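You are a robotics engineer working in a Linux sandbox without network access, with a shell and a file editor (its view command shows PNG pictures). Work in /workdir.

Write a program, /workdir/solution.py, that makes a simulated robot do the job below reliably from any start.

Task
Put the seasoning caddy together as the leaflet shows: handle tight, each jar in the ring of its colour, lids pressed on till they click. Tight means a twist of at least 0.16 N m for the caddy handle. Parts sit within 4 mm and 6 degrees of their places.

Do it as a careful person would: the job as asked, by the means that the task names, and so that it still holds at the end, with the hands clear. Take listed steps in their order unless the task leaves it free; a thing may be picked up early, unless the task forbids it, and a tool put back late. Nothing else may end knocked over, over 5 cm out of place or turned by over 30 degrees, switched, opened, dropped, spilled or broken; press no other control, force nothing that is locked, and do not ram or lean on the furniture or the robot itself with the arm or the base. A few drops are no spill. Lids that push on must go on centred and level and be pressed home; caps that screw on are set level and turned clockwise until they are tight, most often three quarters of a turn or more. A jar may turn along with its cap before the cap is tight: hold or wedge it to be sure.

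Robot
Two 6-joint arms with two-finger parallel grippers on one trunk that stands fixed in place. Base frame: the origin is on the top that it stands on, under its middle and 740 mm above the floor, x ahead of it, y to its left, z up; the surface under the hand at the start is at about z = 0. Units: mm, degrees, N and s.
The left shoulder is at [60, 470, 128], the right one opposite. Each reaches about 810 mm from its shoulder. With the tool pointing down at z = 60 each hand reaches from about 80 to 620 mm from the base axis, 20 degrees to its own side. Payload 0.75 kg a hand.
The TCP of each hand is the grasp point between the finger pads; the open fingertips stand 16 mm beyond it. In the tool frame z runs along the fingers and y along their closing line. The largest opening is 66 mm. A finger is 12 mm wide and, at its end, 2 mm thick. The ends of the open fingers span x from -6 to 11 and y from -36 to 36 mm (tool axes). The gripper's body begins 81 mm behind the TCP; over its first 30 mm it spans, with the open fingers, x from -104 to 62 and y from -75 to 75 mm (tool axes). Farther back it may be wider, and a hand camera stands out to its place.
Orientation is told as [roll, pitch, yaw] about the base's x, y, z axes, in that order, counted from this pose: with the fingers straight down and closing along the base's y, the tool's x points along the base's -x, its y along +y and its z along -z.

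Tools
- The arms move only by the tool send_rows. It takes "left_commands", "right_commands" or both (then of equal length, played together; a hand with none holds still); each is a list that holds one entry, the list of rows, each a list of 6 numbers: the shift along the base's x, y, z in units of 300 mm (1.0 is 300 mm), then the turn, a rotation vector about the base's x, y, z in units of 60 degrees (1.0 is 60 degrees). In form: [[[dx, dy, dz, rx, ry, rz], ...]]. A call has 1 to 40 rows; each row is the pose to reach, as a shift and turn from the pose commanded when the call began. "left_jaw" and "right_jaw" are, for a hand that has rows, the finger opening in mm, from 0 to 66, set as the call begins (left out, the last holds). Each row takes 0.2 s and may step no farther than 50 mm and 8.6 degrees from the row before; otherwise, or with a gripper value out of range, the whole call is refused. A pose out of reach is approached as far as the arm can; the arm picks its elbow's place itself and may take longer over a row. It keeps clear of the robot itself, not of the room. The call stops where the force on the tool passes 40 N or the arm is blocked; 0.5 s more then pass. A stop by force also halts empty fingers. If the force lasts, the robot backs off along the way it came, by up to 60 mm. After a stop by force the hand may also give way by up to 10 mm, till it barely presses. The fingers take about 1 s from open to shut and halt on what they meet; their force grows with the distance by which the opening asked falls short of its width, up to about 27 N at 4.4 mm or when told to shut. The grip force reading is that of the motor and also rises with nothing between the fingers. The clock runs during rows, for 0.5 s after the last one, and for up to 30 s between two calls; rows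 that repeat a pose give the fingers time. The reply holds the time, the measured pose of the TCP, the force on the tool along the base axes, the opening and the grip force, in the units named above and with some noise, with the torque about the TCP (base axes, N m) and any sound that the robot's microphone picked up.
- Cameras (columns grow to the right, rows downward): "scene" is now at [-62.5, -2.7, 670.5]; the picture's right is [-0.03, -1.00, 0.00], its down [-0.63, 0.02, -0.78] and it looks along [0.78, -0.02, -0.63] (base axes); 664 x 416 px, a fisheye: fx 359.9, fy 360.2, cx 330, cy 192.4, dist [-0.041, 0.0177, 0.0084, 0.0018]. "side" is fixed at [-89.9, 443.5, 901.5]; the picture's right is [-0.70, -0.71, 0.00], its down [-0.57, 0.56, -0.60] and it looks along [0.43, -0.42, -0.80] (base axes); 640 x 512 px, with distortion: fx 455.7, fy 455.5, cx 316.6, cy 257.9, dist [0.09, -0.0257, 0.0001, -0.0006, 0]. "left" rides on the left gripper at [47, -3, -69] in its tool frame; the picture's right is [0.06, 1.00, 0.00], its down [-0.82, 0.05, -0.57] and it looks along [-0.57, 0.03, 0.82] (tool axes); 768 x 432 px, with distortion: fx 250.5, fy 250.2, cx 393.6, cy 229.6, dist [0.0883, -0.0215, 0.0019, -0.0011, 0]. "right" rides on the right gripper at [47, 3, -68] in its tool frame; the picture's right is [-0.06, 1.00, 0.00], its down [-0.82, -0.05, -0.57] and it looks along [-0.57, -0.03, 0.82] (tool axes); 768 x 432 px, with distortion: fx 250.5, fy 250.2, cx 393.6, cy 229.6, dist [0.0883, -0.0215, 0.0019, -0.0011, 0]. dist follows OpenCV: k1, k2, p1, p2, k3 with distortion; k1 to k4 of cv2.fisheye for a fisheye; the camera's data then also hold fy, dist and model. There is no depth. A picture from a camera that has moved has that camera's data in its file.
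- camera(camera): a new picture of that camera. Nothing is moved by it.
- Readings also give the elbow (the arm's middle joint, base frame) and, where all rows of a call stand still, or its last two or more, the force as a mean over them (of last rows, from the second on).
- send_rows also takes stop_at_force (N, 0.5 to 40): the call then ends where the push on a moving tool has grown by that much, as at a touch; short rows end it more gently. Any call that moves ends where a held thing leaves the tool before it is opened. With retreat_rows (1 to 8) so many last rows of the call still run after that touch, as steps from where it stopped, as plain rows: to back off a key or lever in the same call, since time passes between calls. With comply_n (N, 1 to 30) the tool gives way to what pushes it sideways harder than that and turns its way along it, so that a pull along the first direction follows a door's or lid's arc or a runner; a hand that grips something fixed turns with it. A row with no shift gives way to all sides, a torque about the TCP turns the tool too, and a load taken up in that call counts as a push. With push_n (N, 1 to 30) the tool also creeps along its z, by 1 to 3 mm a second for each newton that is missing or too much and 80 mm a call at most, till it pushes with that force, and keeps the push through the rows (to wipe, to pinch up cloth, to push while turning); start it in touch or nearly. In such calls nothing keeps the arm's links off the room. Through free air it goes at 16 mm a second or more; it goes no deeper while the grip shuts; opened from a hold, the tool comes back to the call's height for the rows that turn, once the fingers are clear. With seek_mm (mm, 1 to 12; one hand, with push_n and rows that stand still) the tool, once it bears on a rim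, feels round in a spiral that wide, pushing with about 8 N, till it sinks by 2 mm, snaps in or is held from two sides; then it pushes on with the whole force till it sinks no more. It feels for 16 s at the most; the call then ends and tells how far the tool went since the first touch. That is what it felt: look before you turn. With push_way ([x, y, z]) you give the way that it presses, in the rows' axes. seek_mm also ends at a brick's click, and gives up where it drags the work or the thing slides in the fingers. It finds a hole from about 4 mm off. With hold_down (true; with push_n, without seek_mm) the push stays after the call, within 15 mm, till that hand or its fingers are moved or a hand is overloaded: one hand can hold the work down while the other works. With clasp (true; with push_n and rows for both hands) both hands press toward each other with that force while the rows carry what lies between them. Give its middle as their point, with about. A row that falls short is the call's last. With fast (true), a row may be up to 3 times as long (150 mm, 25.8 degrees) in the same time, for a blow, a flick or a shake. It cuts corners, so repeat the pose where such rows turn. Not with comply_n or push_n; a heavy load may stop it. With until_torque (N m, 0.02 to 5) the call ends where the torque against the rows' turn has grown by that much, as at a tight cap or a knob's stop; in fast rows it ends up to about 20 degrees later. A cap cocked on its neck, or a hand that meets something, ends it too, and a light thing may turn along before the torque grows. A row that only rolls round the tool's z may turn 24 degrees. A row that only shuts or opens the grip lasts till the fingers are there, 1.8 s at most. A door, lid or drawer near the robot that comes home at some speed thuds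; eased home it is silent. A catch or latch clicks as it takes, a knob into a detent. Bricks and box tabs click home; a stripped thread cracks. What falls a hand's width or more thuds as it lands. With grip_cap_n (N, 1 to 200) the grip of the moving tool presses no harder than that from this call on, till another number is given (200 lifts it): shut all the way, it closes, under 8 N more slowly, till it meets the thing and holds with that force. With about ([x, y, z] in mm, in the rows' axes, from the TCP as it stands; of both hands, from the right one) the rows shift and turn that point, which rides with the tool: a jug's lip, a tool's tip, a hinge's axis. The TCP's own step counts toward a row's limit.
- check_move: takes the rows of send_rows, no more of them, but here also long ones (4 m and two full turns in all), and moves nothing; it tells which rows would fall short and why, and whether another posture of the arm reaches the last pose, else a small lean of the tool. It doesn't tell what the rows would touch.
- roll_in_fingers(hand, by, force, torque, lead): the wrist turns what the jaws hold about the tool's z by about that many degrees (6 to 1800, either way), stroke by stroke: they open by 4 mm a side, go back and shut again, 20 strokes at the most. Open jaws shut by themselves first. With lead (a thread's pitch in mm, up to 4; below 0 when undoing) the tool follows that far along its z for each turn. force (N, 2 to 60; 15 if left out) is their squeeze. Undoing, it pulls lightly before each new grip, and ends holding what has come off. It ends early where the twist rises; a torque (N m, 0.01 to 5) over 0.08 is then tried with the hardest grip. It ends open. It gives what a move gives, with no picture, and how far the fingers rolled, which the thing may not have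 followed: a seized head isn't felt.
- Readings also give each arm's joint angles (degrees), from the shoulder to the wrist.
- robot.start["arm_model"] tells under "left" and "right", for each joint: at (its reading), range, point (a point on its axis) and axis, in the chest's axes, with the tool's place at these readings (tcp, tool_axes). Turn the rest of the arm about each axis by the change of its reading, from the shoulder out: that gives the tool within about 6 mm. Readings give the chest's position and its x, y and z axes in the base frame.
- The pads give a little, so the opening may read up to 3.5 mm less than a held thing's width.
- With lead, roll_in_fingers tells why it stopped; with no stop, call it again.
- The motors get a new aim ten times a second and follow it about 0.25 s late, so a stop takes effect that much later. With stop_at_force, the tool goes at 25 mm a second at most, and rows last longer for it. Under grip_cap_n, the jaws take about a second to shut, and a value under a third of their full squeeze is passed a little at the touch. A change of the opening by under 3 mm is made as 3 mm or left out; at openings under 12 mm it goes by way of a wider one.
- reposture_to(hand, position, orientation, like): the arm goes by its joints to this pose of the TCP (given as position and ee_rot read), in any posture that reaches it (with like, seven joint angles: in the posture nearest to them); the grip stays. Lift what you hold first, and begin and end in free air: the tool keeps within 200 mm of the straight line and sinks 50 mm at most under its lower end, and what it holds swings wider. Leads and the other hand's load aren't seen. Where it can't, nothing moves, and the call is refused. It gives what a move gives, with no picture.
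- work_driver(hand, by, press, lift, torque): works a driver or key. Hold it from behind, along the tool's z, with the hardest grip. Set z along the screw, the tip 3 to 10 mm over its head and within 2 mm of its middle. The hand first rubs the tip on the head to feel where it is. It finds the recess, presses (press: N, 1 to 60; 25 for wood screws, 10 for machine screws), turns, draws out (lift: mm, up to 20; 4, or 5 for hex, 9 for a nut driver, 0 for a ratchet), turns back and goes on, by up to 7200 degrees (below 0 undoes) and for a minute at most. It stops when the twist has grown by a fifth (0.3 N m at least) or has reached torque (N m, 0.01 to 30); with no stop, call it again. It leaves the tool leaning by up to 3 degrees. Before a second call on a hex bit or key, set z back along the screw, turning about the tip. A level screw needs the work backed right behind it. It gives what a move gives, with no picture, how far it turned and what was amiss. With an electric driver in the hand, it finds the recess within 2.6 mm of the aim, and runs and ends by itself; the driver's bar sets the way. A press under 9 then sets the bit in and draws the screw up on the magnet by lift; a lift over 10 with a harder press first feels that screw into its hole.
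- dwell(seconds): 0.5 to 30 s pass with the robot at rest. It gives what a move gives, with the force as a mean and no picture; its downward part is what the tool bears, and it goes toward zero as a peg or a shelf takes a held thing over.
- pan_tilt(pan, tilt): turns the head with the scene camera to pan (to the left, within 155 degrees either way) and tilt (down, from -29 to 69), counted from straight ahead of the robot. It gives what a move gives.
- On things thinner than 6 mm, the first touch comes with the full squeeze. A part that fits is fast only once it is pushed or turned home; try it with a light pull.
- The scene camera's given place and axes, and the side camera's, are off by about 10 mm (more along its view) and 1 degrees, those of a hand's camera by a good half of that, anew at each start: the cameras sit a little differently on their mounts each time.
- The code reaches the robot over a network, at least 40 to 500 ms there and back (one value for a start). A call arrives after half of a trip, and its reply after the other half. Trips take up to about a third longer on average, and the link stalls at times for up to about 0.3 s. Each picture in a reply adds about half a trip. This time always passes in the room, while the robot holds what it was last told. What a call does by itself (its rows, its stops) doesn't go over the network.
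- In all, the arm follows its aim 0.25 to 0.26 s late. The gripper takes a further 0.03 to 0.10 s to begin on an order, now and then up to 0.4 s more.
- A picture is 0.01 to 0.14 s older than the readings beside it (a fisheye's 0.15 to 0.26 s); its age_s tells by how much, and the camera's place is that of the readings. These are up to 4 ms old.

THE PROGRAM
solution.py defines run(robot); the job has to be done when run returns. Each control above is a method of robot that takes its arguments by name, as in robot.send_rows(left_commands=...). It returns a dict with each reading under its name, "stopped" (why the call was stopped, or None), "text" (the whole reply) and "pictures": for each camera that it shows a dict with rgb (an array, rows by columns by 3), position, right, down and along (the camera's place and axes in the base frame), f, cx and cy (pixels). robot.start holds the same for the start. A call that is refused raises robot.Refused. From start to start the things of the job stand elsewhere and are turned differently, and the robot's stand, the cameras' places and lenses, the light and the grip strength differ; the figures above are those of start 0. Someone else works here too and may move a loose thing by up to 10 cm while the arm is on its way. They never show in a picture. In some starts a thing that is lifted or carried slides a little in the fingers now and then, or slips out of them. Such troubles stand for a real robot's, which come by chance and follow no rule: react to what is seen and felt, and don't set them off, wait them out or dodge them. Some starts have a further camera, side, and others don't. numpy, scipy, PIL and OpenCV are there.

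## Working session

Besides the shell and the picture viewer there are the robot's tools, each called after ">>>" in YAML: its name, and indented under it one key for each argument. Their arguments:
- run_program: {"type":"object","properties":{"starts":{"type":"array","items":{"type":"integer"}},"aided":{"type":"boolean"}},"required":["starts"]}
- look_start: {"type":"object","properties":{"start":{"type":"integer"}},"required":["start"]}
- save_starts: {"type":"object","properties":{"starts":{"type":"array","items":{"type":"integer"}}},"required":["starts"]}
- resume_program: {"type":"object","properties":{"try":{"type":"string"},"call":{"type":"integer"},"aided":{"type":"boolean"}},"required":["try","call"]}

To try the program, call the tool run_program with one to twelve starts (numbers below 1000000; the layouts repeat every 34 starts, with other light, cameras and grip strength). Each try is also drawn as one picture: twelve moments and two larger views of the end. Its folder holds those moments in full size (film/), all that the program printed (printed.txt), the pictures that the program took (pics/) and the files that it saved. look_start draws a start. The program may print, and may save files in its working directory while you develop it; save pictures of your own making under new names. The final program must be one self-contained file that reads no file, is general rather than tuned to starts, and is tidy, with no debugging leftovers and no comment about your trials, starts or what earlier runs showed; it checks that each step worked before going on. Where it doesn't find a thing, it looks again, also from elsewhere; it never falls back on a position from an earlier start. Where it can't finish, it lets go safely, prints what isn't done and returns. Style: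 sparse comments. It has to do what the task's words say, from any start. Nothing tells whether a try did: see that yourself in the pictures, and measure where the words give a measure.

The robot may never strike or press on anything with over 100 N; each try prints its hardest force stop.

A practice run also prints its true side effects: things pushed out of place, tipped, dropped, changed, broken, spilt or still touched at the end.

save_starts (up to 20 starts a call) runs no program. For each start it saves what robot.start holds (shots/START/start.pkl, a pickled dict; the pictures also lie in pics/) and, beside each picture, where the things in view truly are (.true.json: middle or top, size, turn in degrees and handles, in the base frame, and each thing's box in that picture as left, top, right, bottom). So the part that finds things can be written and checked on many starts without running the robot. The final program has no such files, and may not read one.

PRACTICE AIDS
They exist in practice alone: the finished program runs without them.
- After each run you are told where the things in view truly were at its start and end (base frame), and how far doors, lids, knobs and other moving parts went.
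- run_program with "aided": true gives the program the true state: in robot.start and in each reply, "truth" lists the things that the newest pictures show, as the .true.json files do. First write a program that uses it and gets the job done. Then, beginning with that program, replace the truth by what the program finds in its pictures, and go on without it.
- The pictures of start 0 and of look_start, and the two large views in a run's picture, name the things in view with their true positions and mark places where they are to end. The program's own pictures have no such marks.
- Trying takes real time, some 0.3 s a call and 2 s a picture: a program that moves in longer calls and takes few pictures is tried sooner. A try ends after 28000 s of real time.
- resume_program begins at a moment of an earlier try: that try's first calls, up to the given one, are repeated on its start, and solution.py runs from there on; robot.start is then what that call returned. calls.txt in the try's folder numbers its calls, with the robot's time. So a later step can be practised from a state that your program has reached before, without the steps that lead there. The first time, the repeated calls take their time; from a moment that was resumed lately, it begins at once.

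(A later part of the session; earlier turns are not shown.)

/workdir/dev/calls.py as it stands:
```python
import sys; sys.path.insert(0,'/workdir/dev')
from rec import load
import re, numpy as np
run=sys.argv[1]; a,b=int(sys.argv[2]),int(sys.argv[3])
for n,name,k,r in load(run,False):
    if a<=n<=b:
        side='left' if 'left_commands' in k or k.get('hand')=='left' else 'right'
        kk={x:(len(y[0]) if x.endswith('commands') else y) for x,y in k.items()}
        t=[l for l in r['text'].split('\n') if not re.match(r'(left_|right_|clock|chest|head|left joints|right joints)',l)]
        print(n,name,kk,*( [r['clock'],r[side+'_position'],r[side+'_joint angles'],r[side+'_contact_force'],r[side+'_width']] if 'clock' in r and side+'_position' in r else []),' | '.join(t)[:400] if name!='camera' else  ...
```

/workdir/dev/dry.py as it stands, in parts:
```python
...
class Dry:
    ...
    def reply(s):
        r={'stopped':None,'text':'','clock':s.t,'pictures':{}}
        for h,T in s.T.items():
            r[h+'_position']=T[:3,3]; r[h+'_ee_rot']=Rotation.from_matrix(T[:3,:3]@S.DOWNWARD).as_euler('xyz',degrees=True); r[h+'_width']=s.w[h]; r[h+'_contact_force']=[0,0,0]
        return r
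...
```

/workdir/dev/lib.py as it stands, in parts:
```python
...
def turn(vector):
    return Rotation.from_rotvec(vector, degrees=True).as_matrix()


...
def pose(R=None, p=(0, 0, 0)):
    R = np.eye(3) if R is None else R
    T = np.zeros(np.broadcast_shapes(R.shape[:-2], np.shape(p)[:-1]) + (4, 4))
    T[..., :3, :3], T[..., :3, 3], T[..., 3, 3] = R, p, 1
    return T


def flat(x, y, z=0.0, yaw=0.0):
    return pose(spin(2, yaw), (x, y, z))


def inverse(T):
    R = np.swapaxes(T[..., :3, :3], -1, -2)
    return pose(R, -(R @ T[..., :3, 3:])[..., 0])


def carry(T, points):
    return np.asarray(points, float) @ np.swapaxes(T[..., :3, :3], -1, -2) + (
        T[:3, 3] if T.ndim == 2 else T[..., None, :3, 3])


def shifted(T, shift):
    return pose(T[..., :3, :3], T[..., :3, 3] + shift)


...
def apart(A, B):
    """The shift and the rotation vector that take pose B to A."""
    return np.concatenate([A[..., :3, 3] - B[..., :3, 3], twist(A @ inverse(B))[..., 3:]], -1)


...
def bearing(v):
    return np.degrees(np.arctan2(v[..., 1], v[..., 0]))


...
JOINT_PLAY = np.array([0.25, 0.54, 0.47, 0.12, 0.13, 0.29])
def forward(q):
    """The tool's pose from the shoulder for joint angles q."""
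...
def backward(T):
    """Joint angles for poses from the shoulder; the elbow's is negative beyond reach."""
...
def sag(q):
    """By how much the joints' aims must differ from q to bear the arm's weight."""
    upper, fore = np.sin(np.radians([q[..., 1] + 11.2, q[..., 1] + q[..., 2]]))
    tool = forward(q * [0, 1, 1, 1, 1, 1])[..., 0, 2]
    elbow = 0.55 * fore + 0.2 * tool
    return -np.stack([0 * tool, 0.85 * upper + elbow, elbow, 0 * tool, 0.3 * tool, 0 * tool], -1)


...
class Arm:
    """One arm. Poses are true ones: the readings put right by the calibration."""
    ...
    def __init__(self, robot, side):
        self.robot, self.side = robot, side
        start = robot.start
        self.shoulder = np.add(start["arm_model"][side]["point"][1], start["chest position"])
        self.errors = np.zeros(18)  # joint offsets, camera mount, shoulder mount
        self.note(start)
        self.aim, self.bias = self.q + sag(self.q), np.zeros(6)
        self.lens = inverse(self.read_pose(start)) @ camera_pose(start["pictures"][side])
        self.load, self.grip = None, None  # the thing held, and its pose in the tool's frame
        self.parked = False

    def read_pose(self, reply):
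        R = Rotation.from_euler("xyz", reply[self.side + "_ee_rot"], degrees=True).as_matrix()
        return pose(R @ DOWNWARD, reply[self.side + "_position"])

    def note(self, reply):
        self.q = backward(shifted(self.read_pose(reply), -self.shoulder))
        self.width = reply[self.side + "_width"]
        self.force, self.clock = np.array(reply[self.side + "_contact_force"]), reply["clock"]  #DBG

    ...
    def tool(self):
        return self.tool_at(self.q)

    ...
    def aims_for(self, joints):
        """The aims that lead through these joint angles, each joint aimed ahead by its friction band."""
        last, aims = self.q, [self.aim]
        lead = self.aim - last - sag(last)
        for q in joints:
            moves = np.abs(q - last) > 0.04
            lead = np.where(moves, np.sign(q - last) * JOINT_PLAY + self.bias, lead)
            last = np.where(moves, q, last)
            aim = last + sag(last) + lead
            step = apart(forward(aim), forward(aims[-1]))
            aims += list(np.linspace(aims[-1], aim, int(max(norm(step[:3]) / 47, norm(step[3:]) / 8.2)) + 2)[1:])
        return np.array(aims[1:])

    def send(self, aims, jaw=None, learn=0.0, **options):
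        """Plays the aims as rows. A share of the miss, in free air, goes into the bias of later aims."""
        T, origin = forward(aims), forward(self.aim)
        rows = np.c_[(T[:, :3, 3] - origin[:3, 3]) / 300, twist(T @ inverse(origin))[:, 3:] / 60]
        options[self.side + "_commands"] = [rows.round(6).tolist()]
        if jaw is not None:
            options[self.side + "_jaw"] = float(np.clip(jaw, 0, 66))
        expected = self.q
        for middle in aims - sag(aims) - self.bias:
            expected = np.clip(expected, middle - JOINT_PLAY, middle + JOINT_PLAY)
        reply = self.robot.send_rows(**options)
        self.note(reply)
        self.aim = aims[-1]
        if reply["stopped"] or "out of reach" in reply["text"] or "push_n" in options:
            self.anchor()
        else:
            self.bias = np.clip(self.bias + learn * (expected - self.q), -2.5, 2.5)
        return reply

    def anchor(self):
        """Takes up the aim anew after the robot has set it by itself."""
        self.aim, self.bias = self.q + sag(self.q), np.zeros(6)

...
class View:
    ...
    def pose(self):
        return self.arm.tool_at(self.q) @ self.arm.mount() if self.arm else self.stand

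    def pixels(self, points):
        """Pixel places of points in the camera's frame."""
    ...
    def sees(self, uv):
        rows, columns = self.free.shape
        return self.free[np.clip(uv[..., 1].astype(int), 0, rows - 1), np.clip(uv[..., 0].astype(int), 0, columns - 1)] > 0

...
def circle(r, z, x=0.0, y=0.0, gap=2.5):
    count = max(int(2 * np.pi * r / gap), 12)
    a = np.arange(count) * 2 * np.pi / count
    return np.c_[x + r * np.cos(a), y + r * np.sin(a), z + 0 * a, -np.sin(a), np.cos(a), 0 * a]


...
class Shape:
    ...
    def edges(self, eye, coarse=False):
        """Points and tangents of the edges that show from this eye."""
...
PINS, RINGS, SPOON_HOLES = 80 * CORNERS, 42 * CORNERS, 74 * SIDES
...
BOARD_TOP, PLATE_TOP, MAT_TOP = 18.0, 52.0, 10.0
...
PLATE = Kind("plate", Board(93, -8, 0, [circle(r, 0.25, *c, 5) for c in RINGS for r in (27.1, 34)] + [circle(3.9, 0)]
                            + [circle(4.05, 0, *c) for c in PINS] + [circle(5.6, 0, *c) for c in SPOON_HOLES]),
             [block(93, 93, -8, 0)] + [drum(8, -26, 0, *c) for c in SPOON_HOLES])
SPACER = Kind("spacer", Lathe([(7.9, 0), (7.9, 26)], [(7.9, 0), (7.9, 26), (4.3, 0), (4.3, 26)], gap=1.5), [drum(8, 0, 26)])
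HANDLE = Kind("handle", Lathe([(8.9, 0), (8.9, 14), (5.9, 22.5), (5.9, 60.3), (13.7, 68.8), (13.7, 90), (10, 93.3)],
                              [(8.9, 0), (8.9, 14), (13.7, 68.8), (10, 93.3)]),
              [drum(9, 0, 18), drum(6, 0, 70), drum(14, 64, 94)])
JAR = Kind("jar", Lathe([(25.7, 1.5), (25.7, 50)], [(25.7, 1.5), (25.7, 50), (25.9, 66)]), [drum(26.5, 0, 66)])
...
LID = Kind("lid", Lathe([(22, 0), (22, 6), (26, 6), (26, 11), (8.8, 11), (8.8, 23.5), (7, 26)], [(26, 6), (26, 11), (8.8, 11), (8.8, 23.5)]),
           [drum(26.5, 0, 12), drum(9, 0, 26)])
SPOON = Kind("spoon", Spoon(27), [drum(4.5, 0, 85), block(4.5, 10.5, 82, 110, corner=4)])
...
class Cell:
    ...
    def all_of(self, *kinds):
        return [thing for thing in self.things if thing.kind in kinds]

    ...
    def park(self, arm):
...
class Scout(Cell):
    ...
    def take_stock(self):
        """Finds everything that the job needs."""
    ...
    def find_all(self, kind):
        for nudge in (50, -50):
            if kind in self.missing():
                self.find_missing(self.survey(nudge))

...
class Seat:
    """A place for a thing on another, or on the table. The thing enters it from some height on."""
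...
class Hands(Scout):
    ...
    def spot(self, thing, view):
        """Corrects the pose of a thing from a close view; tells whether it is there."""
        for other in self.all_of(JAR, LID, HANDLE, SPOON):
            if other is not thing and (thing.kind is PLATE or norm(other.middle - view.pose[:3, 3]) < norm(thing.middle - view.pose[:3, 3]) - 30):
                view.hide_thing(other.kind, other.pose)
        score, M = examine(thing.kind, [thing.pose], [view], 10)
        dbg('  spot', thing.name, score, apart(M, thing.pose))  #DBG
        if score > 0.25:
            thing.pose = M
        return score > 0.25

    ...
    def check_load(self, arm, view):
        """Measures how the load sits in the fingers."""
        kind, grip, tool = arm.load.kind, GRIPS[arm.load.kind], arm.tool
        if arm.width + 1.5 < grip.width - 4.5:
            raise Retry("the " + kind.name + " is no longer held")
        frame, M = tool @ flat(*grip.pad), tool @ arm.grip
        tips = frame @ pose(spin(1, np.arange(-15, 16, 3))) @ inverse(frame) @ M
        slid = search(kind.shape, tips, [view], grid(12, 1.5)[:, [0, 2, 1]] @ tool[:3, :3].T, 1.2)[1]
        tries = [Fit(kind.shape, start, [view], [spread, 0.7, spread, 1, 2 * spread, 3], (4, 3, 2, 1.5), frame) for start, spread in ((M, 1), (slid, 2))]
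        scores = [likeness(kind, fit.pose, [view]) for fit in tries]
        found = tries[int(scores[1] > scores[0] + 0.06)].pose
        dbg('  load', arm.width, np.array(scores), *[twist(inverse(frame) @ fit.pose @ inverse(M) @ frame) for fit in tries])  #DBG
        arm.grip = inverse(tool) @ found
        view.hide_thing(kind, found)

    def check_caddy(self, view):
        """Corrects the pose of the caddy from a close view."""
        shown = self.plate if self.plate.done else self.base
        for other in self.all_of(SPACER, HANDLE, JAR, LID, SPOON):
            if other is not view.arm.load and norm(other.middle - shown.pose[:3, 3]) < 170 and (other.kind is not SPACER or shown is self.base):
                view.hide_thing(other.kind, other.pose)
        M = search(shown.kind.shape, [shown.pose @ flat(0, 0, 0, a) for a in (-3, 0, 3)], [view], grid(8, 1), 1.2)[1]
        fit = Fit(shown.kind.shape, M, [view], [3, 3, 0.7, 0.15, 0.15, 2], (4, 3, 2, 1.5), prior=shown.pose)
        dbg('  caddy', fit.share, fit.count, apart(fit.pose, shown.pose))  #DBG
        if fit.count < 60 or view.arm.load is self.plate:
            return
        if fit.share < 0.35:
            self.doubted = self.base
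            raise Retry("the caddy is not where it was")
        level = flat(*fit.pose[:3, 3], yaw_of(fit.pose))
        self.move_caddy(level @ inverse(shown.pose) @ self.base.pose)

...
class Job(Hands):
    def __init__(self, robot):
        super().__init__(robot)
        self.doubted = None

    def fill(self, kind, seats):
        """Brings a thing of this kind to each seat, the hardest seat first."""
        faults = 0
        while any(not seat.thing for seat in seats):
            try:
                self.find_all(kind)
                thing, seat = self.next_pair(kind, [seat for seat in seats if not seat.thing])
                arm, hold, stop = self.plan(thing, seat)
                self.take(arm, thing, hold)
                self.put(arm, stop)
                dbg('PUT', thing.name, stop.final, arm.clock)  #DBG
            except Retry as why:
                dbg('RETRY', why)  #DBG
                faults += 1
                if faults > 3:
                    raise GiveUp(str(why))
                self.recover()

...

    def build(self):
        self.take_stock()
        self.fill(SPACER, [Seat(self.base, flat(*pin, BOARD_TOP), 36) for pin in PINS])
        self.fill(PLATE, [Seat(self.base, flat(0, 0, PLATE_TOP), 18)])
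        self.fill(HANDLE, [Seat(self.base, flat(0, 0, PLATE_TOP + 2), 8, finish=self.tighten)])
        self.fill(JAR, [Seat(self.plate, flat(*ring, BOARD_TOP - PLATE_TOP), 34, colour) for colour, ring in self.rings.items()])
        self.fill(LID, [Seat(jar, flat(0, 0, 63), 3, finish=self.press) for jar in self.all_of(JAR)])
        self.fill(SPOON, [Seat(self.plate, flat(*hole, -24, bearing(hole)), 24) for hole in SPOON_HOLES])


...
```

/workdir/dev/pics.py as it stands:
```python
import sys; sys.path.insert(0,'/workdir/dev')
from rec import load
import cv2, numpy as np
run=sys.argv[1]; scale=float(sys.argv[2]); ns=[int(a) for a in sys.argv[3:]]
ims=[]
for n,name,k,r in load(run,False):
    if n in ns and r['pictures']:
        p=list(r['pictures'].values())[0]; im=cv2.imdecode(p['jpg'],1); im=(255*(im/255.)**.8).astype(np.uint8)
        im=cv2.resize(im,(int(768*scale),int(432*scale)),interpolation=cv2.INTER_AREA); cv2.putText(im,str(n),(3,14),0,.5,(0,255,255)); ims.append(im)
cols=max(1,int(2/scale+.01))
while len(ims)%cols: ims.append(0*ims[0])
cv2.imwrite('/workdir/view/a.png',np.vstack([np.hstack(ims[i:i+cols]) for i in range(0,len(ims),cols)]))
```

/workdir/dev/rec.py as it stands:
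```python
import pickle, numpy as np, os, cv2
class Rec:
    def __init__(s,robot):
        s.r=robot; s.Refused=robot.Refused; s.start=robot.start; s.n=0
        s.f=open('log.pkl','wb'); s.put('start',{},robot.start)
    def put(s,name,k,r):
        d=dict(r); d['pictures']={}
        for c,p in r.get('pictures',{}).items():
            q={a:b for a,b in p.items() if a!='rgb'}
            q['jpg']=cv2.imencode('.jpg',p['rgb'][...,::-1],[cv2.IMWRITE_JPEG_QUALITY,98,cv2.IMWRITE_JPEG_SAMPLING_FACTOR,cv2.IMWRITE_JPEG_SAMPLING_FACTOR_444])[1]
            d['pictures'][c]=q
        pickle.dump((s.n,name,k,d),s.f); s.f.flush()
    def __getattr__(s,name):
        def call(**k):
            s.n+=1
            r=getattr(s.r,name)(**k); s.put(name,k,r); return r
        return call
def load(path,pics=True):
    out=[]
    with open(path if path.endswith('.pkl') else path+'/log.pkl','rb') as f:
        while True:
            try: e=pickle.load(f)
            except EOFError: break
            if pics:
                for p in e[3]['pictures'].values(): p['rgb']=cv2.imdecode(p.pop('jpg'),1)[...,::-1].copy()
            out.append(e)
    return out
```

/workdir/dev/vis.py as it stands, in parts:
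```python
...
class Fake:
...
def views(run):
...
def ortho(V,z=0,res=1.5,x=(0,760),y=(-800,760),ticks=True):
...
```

View /workdir/view/a.png

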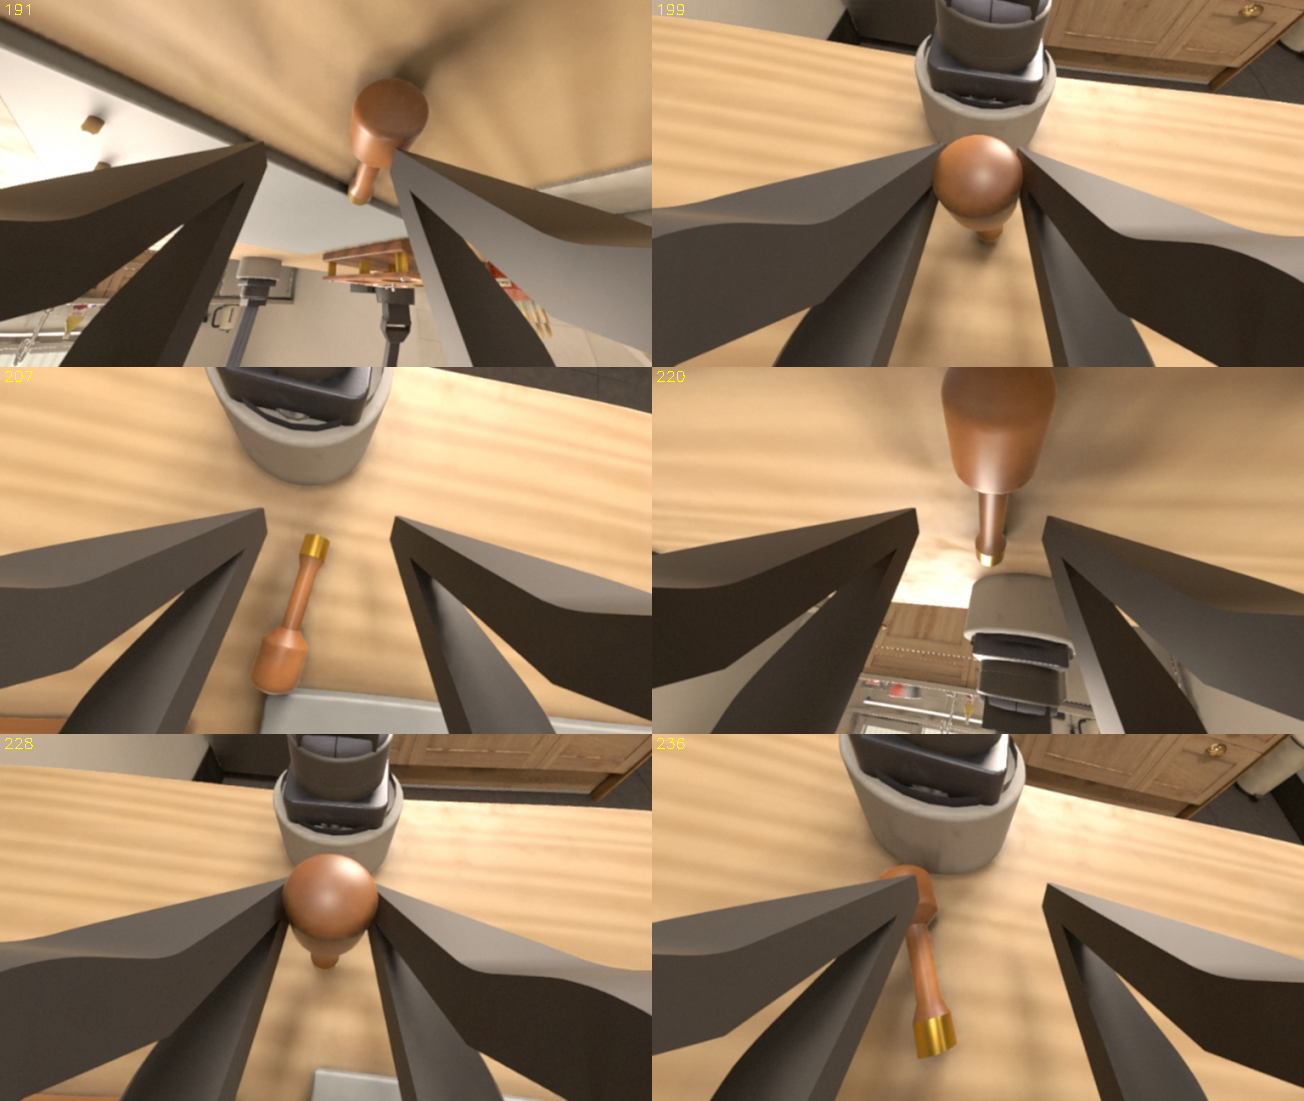

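```bash
cd /workdir && grep "^74 refit" runs/010_start5/out.txt | sed 's/.*\] \[\(.*\)\] \[\(.*\)\]/\1\n\2/' && cat > dev/t30.py <<'E'
from vis import *
import re
L=load('runs/010_start5',False)
line=[l for l in open('runs/010_start5/out.txt') if l.startswith('74 refit')][0]
E=[np.array(x.split(),float) for x in re.findall(r'\[([^\]]*)\]',line)[1:]]
st=load('runs/010_start5')[0][3]
arm=Arm(Fake(st),'left'); arm.errors=E[0]
T=arm.read_pose(st)
for n,name,k,r in L:
    if name=='send_rows' and 'left_commands' in k:
        row=np.array(k['left_commands'][0][-1])
        T=pose(turn(row[3:]*60)@T[:3,:3],T[:3,3]+300*row[:3])
        if r['stopped']: T=arm.read_pose(r)
        arm.note(r)
        if 183<=n<=200 or 217<=n<=233:
            qa=backward(shifted(T,-arm.shoulder))
            print(n,'aim',T[:3,3],'read',np.array(r['left_position']),'true',arm.tool[:3,3],'q',arm.q,'dq',qa-sag(arm.q)-arm.q)
E
python3 dev/t30.py
```

```text
0.01 -0.11 0.2 -1.92 -2.3 -6.2 -9.3 2.1 8.5 0.18 -0.17 -0.21 0.01 -0.53 -0.09 -0.05 0.02 0
-0.08 0.23 0.34 -2.0 0.47 0.62 -4.1 -2.3 2.9 0.1 -0.33 0.06 -0.01 0.53 0.95 -0.08 -0.2 -0
183 aim [284.18 422.52 320.51] read [270.7 425.5 271.6] true [276.23 417.09 270.35] q [-13.64 -23.79 105.34   1.88 102.77  52.63] dq [ -0.62   4.79 -12.66   0.94   8.56  -0.04]
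184 aim [417.79 119.05 243.38] read [407.4 121.6 184.9] true [406.73 111.67 182.32] q [-54.29  27.33  62.44  23.2   91.65  42.42] dq [  0.5    3.97 -15.33   1.39  10.41   4.97]
186 aim [520.13 237.79 243.57] read [507.1 242.7 190.8] true [511.52 233.64 192.76] q [-21.02  29.1   56.6  -15.06  93.67  91.18] dq [ -0.28   8.04 -21.87   0.1   13.77  -3.73]
188 aim [459.45 136.31 236.84] read [448.2 140.2 184.8] true [449.21 130.06 183.34] q [-45.03  34.97  47.33  12.21 100.52 111.28] dq [  0.22  11.59 -29.02   2.4   16.89   5.08]
190 aim [521.32 184.82  97.53] read [506.8 191.9  46.4] true [510.95 182.34  47.06] q [-23.51  55.9   39.12 -23.23 102.91 124.61] dq [ -0.26  10.19 -35.59  -2.    15.24  -6.98]
192 aim [517.07 176.15  62.53] read [506.6 182.9  18.4] true [510.89 173.35  19.16] q [-24.02  58.23  40.16 -24.11  99.39 121.95] dq [ -0.5    7.6  -20.81  -0.81  13.03  -6.48]
193 aim [516.98 179.32  47.06] read [507.  182.8  18.3] true [511.34 173.28  19.12] q [-23.82  58.35  40.11 -24.65  99.37 122.34] dq [ -0.42   6.3  -15.34   0.42   9.76  -4.86]
194 aim [514.79 175.93  47.06] read [506.9 182.8  18.2] true [511.23 173.27  19.01] q [-23.86  58.3   40.19 -24.55  99.32 122.41] dq [ -0.81   6.33 -15.39   0.32   9.8   -4.94]
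195 aim [513.58 174.09  47.06] read [507.  182.8  18.3] true [511.33 173.27  19.11] q [-23.86  58.33  40.1  -24.55  99.37 122.23] dq [ -1.05   6.29 -15.29   0.32   9.74  -4.74]
196 aim [513.58 174.09  47.06] read [511.2 176.4  17.1] true [515.54 166.88  18.15] q [-24.16  59.11  38.62 -24.92  98.55 122.21] dq [ -0.74   5.52 -13.8    0.69  10.57  -4.73]
197 aim [509.68 175.39 104.02] read [493.9 183.1  34.8] true [497.98 173.49  35.35] q [-24.65  55.45  42.74 -24.04 101.19 119.39] dq [ -0.28   6.35 -23.63  -1.45  14.04  -7.09]
198 aim [128.99   9.23 125.3 ] read [119.9  12.2  81.2] true [119.23   1.9   82.32] q [-63.28  42.92  72.25 -50.72  99.74 -51.47] dq [ 0.89 -0.91 -4.42 -1.46  5.04 -4.38]
200 aim [134.16  14.43 103.55] read [112.3  14.2  77.1] true [110.83   4.08  78.53] q [-68.1   34.84  77.61 -37.49  88.34 -53.56] dq [ 2.15  1.08 -5.05  1.18  5.85 -2.29]
218 aim [286.49 151.6  298.43] read [274.4 157.6 248.2] true [273.81 147.67 247.6 ] q [-49.38  15.22  68.44 -12.79 112.98  52.93] dq [  0.3    6.4  -17.94  -0.48  12.11  -1.62]
219 aim [159.38  16.18  89.86] read [147.6  20.   42.2] true [143.98  10.33  41.87] q [-71.44  40.42  68.67 -17.58  92.02 128.31] dq [ 0.79 -0.82 -5.85  0.86  7.05 -0.68]
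221 aim [190.04  12.47  76.68] read [176.2  15.9  27.5] true [173.98   5.79  27.85] q [-66.25  41.55  70.17 -22.57  87.41 134.67] dq [ 1.1  -1.52 -4.96  0.68  6.27 -1.74]
222 aim [185.95  15.01  63.84] read [172.7  16.4  22.9] true [170.54   6.29  23.26] q [-66.51  41.5   71.25 -22.9   86.3  135.04] dq [ 1.05 -0.98 -4.26  0.97  5.95 -2.15]
223 aim [185.51  16.09  58.18] read [172.   16.1  23.5] true [169.8    5.98  23.83] q [-66.51  41.82  70.7  -23.1   87.   134.42] dq [ 1.02 -0.66 -3.62  1.29  5.23 -1.85]
224 aim [185.71  16.72  56.17] read [171.8  16.1  23.1] true [169.6    5.98  23.43] q [-66.53  41.84  70.75 -23.11  86.94 134.78] dq [ 1.02 -0.49 -3.61  1.49  5.27 -2.03]
225 aim [185.71  16.72  56.17] read [167.1  14.3  18.5] true [164.88   4.19  18.84] q [-67.02  42.38  70.79 -23.47  86.48 135.04] dq [ 1.5  -1.03 -3.66  1.85  5.73 -2.29]
226 aim [186.64  14.6  108.72] read [170.   19.6  44.3] true [167.48   9.55  44.53] q [-66.66  40.51  69.19 -22.83  91.05 131.97] dq [ 1.14 -2.83 -6.15  1.04  6.6  -2.45]
227 aim [146.64  11.43 141.6 ] read [134.   14.7  92.3] true [133.64   4.41  93.62] q [-61.66  40.58  73.19 -49.93  98.78 -48.  ] dq [ 1.37 -0.64 -5.66 -2.05  5.92 -4.88]
229 aim [136.94  14.95 111.34] read [123.8  16.3  76.8] true [123.02   6.    77.82] q [-63.41  41.69  73.29 -47.61  98.06 -50.1 ] dq [ 1.17  0.21 -4.85 -0.23  5.44 -4.45]
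230 aim [135.8   16.89 100.5 ] read [123.1  14.4  76.1] true [122.25   4.1   77.14] q [-63.59  42.34  72.36 -47.74  98.57 -50.55] dq [ 1.08  0.63 -3.77  0.77  4.89 -3.94]
231 aim [135.17  17.05  98.12] read [122.3  14.1  76. ] true [121.45   3.8   77.04] q [-63.65  42.45  72.31 -47.92  98.64 -50.31] dq [ 1.07  0.81 -3.67  0.96  4.8  -4.16]
232 aim [134.85  17.22  96.24] read [120.6  13.6  75.7] true [119.76   3.3   76.75] q [-63.79  42.48  72.44 -48.19  98.52 -50.1 ] dq [ 1.19  1.   -3.77  1.23  4.9  -4.35]
233 aim [129.96  25.97  83.54] read [116.8  25.8  46.5] true [115.93  15.46  46.83] q [-64.02  44.19  75.41 -46.4   96.93 -49.11] dq [ 1.42 -0.76 -3.37 -0.46  5.46 -3.82]
```

```bash
cd /workdir && cat > dev/dbg.py <<'E'
import pickle
DBG={'out':None,'robot':None,'arm':None}
def _fmt(x):
    if isinstance(x,(np.ndarray,)): return '['+' '.join(f'{v:.1f}'.rstrip('0').rstrip('.').replace('-0','0') if abs(v)<.05 else (f'{v:.1f}' if abs(v)<100 else f'{v:.0f}') for v in x.ravel().astype(float))+']'
    if isinstance(x,(float,np.floating)): return f'{x:.2f}'
    return str(x)
def dbg(*a,to='out'):
    if DBG.get(to): print(getattr(DBG['robot'],'n',''),*map(_fmt,a),file=DBG[to],flush=True)
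def overlay(view,items,size=None,zoom=2,gamma=.8):
    im=(255*(view.picture['rgb'][...,::-1]/255.)**gamma).astype(np.uint8); U=[]
    for shape,M in items:
        T=inverse(view.pose)@M; P,_=shape.edges(inverse(T)[:3,3]); U.append(view.pixels(carry(T,P)))
    if size=='auto':
        u=np.clip(U[0],0,im.shape[1::-1]) if len(U[0]) else np.array([[384,216.]]); size=max(np.ptp(u,axis=0).max()*1.3,160); zoom=420/size; o=(u.min(0)+u.max(0))/2-size/2
    elif size: o=(U[0].min(0)+U[0].max(0))/2-size/2
    else: o=np.zeros(2)
    W=(int(size*zoom+.5),)*2 if size else (int(im.shape[1]*zoom),int(im.shape[0]*zoom))
    im=cv2.warpAffine(im,np.array([[zoom,0,-o[0]*zoom],[0,zoom,-o[1]*zoom]]),W,flags=cv2.INTER_CUBIC)
    for u in U:
        for p,s in zip(u,view.sees(u)): cv2.circle(im,tuple(((p-o)*zoom*16).astype(int).tolist()),14,(255,255,0) if s else (0,0,255),-1,cv2.LINE_AA,4)
    return im
def show(view,tag,*items):
    if DBG['out'] and DBG['robot']:
        im=overlay(view,items,'auto'); s=f"{DBG['robot'].n} {tag}"
        cv2.putText(im,s,(3,14),0,.5,(0,0,0),3); cv2.putText(im,s,(3,14),0,.5,(0,255,255),1)
        cv2.imwrite(f"ov_{DBG['robot'].n:04d}_{tag}.jpg",im)
class _P(pickle.Pickler):
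    def persistent_id(s,o):
        if o is DBG['robot']: return 'robot'
        if isinstance(o,Kind): return 'K'+[k for k,v in globals().items() if v is o][0]
        if isinstance(o,type) and globals().get(o.__name__) is o: return 'K'+o.__name__
class _U(pickle.Unpickler):
    def persistent_load(s,i): return DBG['robot'] if i=='robot' else globals()[i[1:]]
def checkpoint(job):
    if DBG['out'] and hasattr(DBG['robot'],'f'):
        with open(f"ck_{DBG['robot'].n}.pkl",'wb') as f: _P(f).dump(job)
def restore(path):
    return _U(open(path,'rb')).load()
E
cat > dev/x3.py <<'E'
_run=run
def run(robot):
    import traceback
    robot=Rec(robot); DBG.update(out=open('out.txt','w'),arm=open('arm.txt','w'),robot=robot)
    try:
        if RESUME:
            robot.n=int(RESUME.split('_')[-1][:-4]); job=restore(RESUME)
            if 'experiment' in globals(): experiment(job,robot)
            else: job.work()
        else: _run(robot)
    except Exception:
        dbg(traceback.format_exc()); print(traceback.format_exc()[-300:])
    import resource; dbg('mem',resource.getrusage(0).ru_maxrss//1024,'cpu',resource.getrusage(0).ru_utime)
E
cat > build.py <<'E'
# build.py final | build.py dbg [runs/X/ck_N.pkl [dev/experiment.py]]
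import glob,sys,re
src=''.join(open(f).read() for f in sorted(glob.glob('/workdir/src/[a-z]_*.py')))
dbg=open('/workdir/dev/dbg.py').read()
open('/workdir/dev/lib.py','w').write(src+'\n'+dbg)
if len(sys.argv)>1:
    if sys.argv[1]=='final': src=''.join(l for l in src.splitlines(True) if not l.rstrip().endswith('#DBG'))
    else:
        src+='\n'+dbg+'\nimport sys; sys.path.insert(0,"/workdir/dev")\nfrom rec import Rec\nRESUME=%r\n'%('/workdir/'+sys.argv[2] if len(sys.argv)>2 else None)
        src+=open('/workdir/dev/x3.py').read()+(open(sys.argv[3]).read() if len(sys.argv)>3 else '')
    compile(src,'solution.py','exec')
    open('/workdir/solution.py','w').write(src.rstrip()+'\n')
E
cat > dev/ov.py <<'E'
import sys,glob,cv2,numpy as np
run=sys.argv[1]; fs=[f for a in sys.argv[2:] for f in sorted(glob.glob(f'{run}/ov_{int(a):04d}_*.jpg' if a.isdigit() else f'{run}/ov_*{a}*.jpg'))]
S=420 if len(fs)<=6 else 320 if len(fs)<=12 else 250; cols=min(len(fs),1280//S)
ims=[cv2.resize(cv2.imread(f),(S,S),interpolation=cv2.INTER_AREA) for f in fs[:25]]
while len(ims)%cols: ims.append(0*ims[0])
cv2.imwrite('/workdir/view/a.png',np.vstack([np.hstack(ims[i:i+cols]) for i in range(0,len(ims),cols)]))
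E
python3 - <<'E'
import re
p='/workdir/src/b_arm.py'; s=open(p).read()
s=s.replace("self.aim, self.bias = self.q + sag(self.q), np.zeros(6)\n        self.lens","self.anchor()\n        self.lens")
s=s.replace("np.sign(q - last) * JOINT_PLAY + self.bias, lead)","np.sign(q - last) * JOINT_PLAY, lead)")
s=s.replace('"""Plays the aims as rows. A share of the miss, in free air, goes into the bias of later aims."""','"""Plays the aims as rows. A share of the miss, in free air, is put down to the aim lying elsewhere."""')
s=s.replace("for middle in aims - sag(aims) - self.bias:","for middle in aims - sag(aims):")
s=s.replace("""        self.aim = aims[-1]
        if reply["stopped"] or "out of reach" in reply["text"] or "push_n" in options:
            self.anchor()
        else:
            self.bias = np.clip(self.bias + learn * (expected - self.q), -2.5, 2.5)
""","""        self.aim = aims[-1] + learn * (self.q - expected)
        dbg(self.side, len(rows), 'learn', learn, 'miss', apart(forward(self.q), forward(expected)), 'dq', 10 * (self.q - expected), 'q', self.q, 'F', self.force, 'w', self.width, reply['stopped'] or '', to='arm')  #DBG
        if reply["stopped"] or "out of reach" in reply["text"] or "push_n" in options:
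            self.anchor()
""")
s=s.replace("self.aim, self.bias = self.q + sag(self.q), np.zeros(6)\n\n    def run","self.aim = self.q + sag(self.q)\n\n    def run")
open(p,'w').write(s)
p='/workdir/src/k_job.py'; s=open(p).read()
s=s.replace("""            try:
                self.find_all(kind)""","""            checkpoint(self)  #DBG
            try:
                self.find_all(kind)""")
a=s.index("    def build(self):")
s=s[:a]+'''    def steps(self):
        """The leaflet's steps: a kind of thing and its seats."""
        return [(SPACER, [Seat(self.base, flat(*pin, BOARD_TOP), 36) for pin in PINS]),
                (PLATE, [Seat(self.base, flat(0, 0, PLATE_TOP), 18)]),
                (HANDLE, [Seat(self.base, flat(0, 0, PLATE_TOP + 2), 8, finish=self.tighten)]),
                (JAR, [Seat(self.plate, flat(*ring, BOARD_TOP - PLATE_TOP), 34, colour) for colour, ring in self.rings.items()]),
                (LID, [Seat(jar, flat(0, 0, 63), 3, finish=self.press) for jar in self.all_of(JAR)]),
                (SPOON, [Seat(self.plate, flat(*hole, -24, bearing(hole)), 24) for hole in SPOON_HOLES])]

    def work(self):
        try:
            if not self.todo:
                self.take_stock()
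                self.todo = self.steps()
            for kind, seats in self.todo:
                try:  #DBG
                    self.fill(kind, seats)
                except (GiveUp, Retry) as why:  #DBG
                    dbg('GIVEUP', why)  #DBG
                    if kind is not HANDLE or any(arm.load for arm in self.arms): raise  #DBG
        except (GiveUp, Retry) as why:
            print("Not finished:", why)
        for arm in self.arms:
            self.park(arm)


def run(robot):
    Job(robot).work()
'''
s=s.replace("        self.doubted = None\n\n    def fill","        self.doubted, self.todo = None, None\n\n    def fill")
open(p,'w').write(s)
p='/workdir/src/j_hands.py'; s=open(p).read()
s=s.replace("""        if score > 0.25:
            thing.pose = M""","""        show(view, 'spot', (thing.kind.shape, M))  #DBG
        if score > 0.25:
            thing.pose = M""")
s=s.replace("""        arm.grip = inverse(tool) @ found
""","""        show(view, 'load', (kind.shape, found))  #DBG
        arm.grip = inverse(tool) @ found
""")
s=s.replace("""        if fit.count < 60 or""","""        show(view, 'caddy', (shown.kind.shape, fit.pose))  #DBG
        if fit.count < 60 or""")
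open(p,'w').write(s)
E
python3 build.py dbg && echo ok
```

```text
ok
```

```bash
cd /workdir && cat > dev/t31.py <<'E'
from vis import *
import re
run='runs/010_start2'
A,V,T=views(run)
line=[l for l in open(run+'/out.txt') if l.startswith('74 refit')][0]
E=[np.array(x.split(),float) for x in re.findall(r'\[([^\]]*)\]',line)[1:]]
A['left'].errors,A['right'].errors=E
V=[v for n,v in V if v.arm and n<75]
cv2.imwrite('view/a.png',ortho(V,5,0.6,(90,400),(-250,250),False))
E
python3 dev/t31.py
```

```text
(no output)
```

View /workdir/view/a.png

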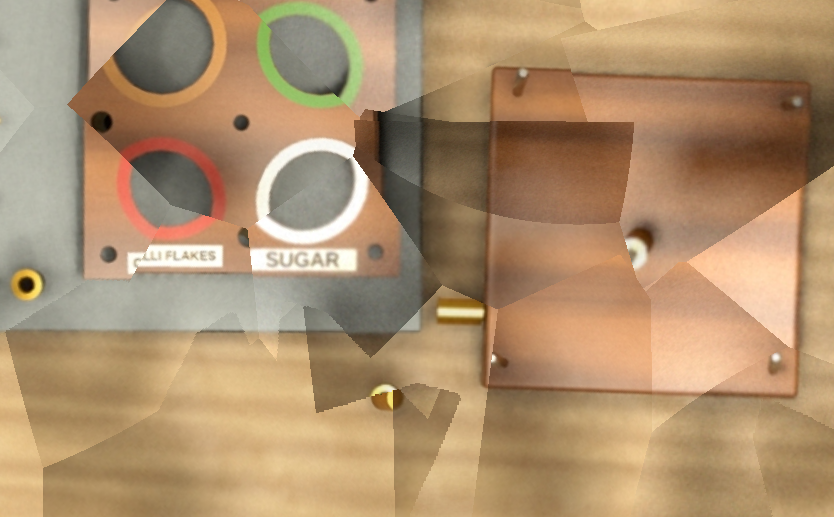

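>>> run_program:
  starts: [5,12]

```text
start 5: the program ran to its end; ended at 755 s after 341 calls; force stops 0; side effects: caddy jar is still touched; picture: runs/011_start5/film.png
truly, at the start (base frame, mm): caddy base middle [300.0, -130.0, 31.0], turned -90.0 degrees; brass spacer middle [167.0, 232.0, 13.0], turned -54.0 degrees; brass spacer middle [440.0, 229.0, 23.0], turned -114.0 degrees; brass spacer middle [515.0, 274.0, 13.0], turned -156.0 degrees; brass spacer middle [331.0, 305.0, 13.0], turned 80.0 degrees; jar holder plate middle [325.0, 110.0, 23.0], turned -90.0 degrees; chilli flake jar middle [446.0, -231.0, 38.0], turned -152.0 degrees; seasoning spoon middle [420.0, -310.0, 65.0], turned -90.0 degrees; sugar jar middle [288.0, -382.0, 43.0], turned 77.0 degrees; seasoning spoon middle [420.0, -380.0, 65.0], turned -90.0 degrees; peanut jar middle [340.0, -456.0, 43.0], turned -90.0 degrees; seasoning spoon middle [420.0, -450.0, 65.0], turned -90.0 degrees; green chilli jar middle [268.0, -603.0, 33.0], turned 141.0 degrees; seasoning spoon middle [420.0, -520.0, 65.0], turned -90.0 degrees; caddy handle middle [492.0, 149.0, 12.0], turned 141.0 degrees; jar lid middle [251.0, -463.0, 23.0], turned 5.0 degrees
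truly, at the end (base frame, mm): caddy base middle [300.0, -127.0, 31.0], turned -91.0 degrees; brass spacer middle [379.0, -207.0, 31.0], turned -129.0 degrees; brass spacer middle [220.0, -62.0, 31.0], turned -151.0 degrees; brass spacer middle [219.0, -206.0, 31.0], turned 112.0 degrees; brass spacer middle [381.0, -47.0, 31.0], turned 52.0 degrees; jar holder plate middle [298.0, -126.0, 37.0], turned -91.0 degrees; chilli flake jar middle [258.0, -89.0, 64.0], turned -126.0 degrees; seasoning spoon middle [420.0, -310.0, 65.0], turned -90.0 degrees; sugar jar middle [291.0, -404.0, 231.0], turned 114.0 degrees; seasoning spoon middle [420.0, -380.0, 65.0], turned -90.0 degrees; peanut jar middle [342.0, -85.0, 51.0], turned -32.0 degrees; seasoning spoon middle [420.0, -450.0, 65.0], turned -90.0 degrees; green chilli jar middle [341.0, -170.0, 51.0], turned -130.0 degrees; seasoning spoon middle [420.0, -520.0, 65.0], turned -90.0 degrees; caddy handle middle [492.0, 149.0, 12.0], turned 141.0 degrees; jar lid middle [251.0, -463.0, 23.0], turned 5.0 degrees
Not finished: holding

start 12: the program ran to its end; ended at 238 s after 108 calls; force stops 0; side effects: caddy leg is still touched; picture: runs/011_start12/film.png
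truly, at the start (base frame, mm): caddy base middle [298.0, -43.0, 31.0], turned -89.0 degrees; brass spacer middle [183.0, 380.0, 13.0], turned -114.0 degrees; brass spacer middle [151.0, 189.0, 13.0], turned -55.0 degrees; brass spacer middle [499.0, 281.0, 13.0], turned 17.0 degrees; brass spacer middle [201.0, 186.0, 13.0], turned 144.0 degrees; jar holder plate middle [337.0, 202.0, 23.0], turned -89.0 degrees; chilli flake jar middle [518.0, -318.0, 33.0], turned 146.0 degrees; seasoning spoon middle [420.0, -210.0, 65.0], turned -90.0 degrees; sugar jar middle [340.0, -274.0, 43.0], turned -90.0 degrees; seasoning spoon middle [420.0, -280.0, 65.0], turned -90.0 degrees; peanut jar middle [367.0, -354.0, 43.0], turned 114.0 degrees; seasoning spoon middle [420.0, -350.0, 65.0], turned -90.0 degrees; green chilli jar middle [329.0, -527.0, 33.0], turned -128.0 degrees; seasoning spoon middle [420.0, -420.0, 65.0], turned -90.0 degrees; caddy handle middle [499.0, 390.0, 12.0], turned -12.0 degrees; jar lid middle [241.0, -378.0, 23.0], turned 13.0 degrees
truly, at the end (base frame, mm): caddy base middle [298.0, -43.0, 31.0], turned -89.0 degrees; brass spacer middle [183.0, 380.0, 13.0], turned -114.0 degrees; brass spacer middle [378.0, -121.0, 31.0], turned -100.0 degrees; brass spacer middle [282.0, 416.0, 232.0], turned 62.0 degrees; brass spacer middle [201.0, 186.0, 13.0], turned 144.0 degrees; jar holder plate middle [337.0, 202.0, 23.0], turned -89.0 degrees; chilli flake jar middle [518.0, -318.0, 33.0], turned 146.0 degrees; seasoning spoon middle [420.0, -210.0, 65.0], turned -90.0 degrees; sugar jar middle [340.0, -274.0, 43.0], turned -90.0 degrees; seasoning spoon middle [420.0, -280.0, 65.0], turned -90.0 degrees; peanut jar middle [367.0, -354.0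, 43.0], turned 114.0 degrees; seasoning spoon middle [420.0, -350.0, 65.0], turned -90.0 degrees; green chilli jar middle [329.0, -527.0, 33.0], turned -128.0 degrees; seasoning spoon middle [420.0, -420.0, 65.0], turned -90.0 degrees; caddy handle middle [499.0, 390.0, 12.0], turned -12.0 degrees; jar lid middle [241.0, -378.0, 23.0], turned 13.0 degrees
Not finished: holding
```

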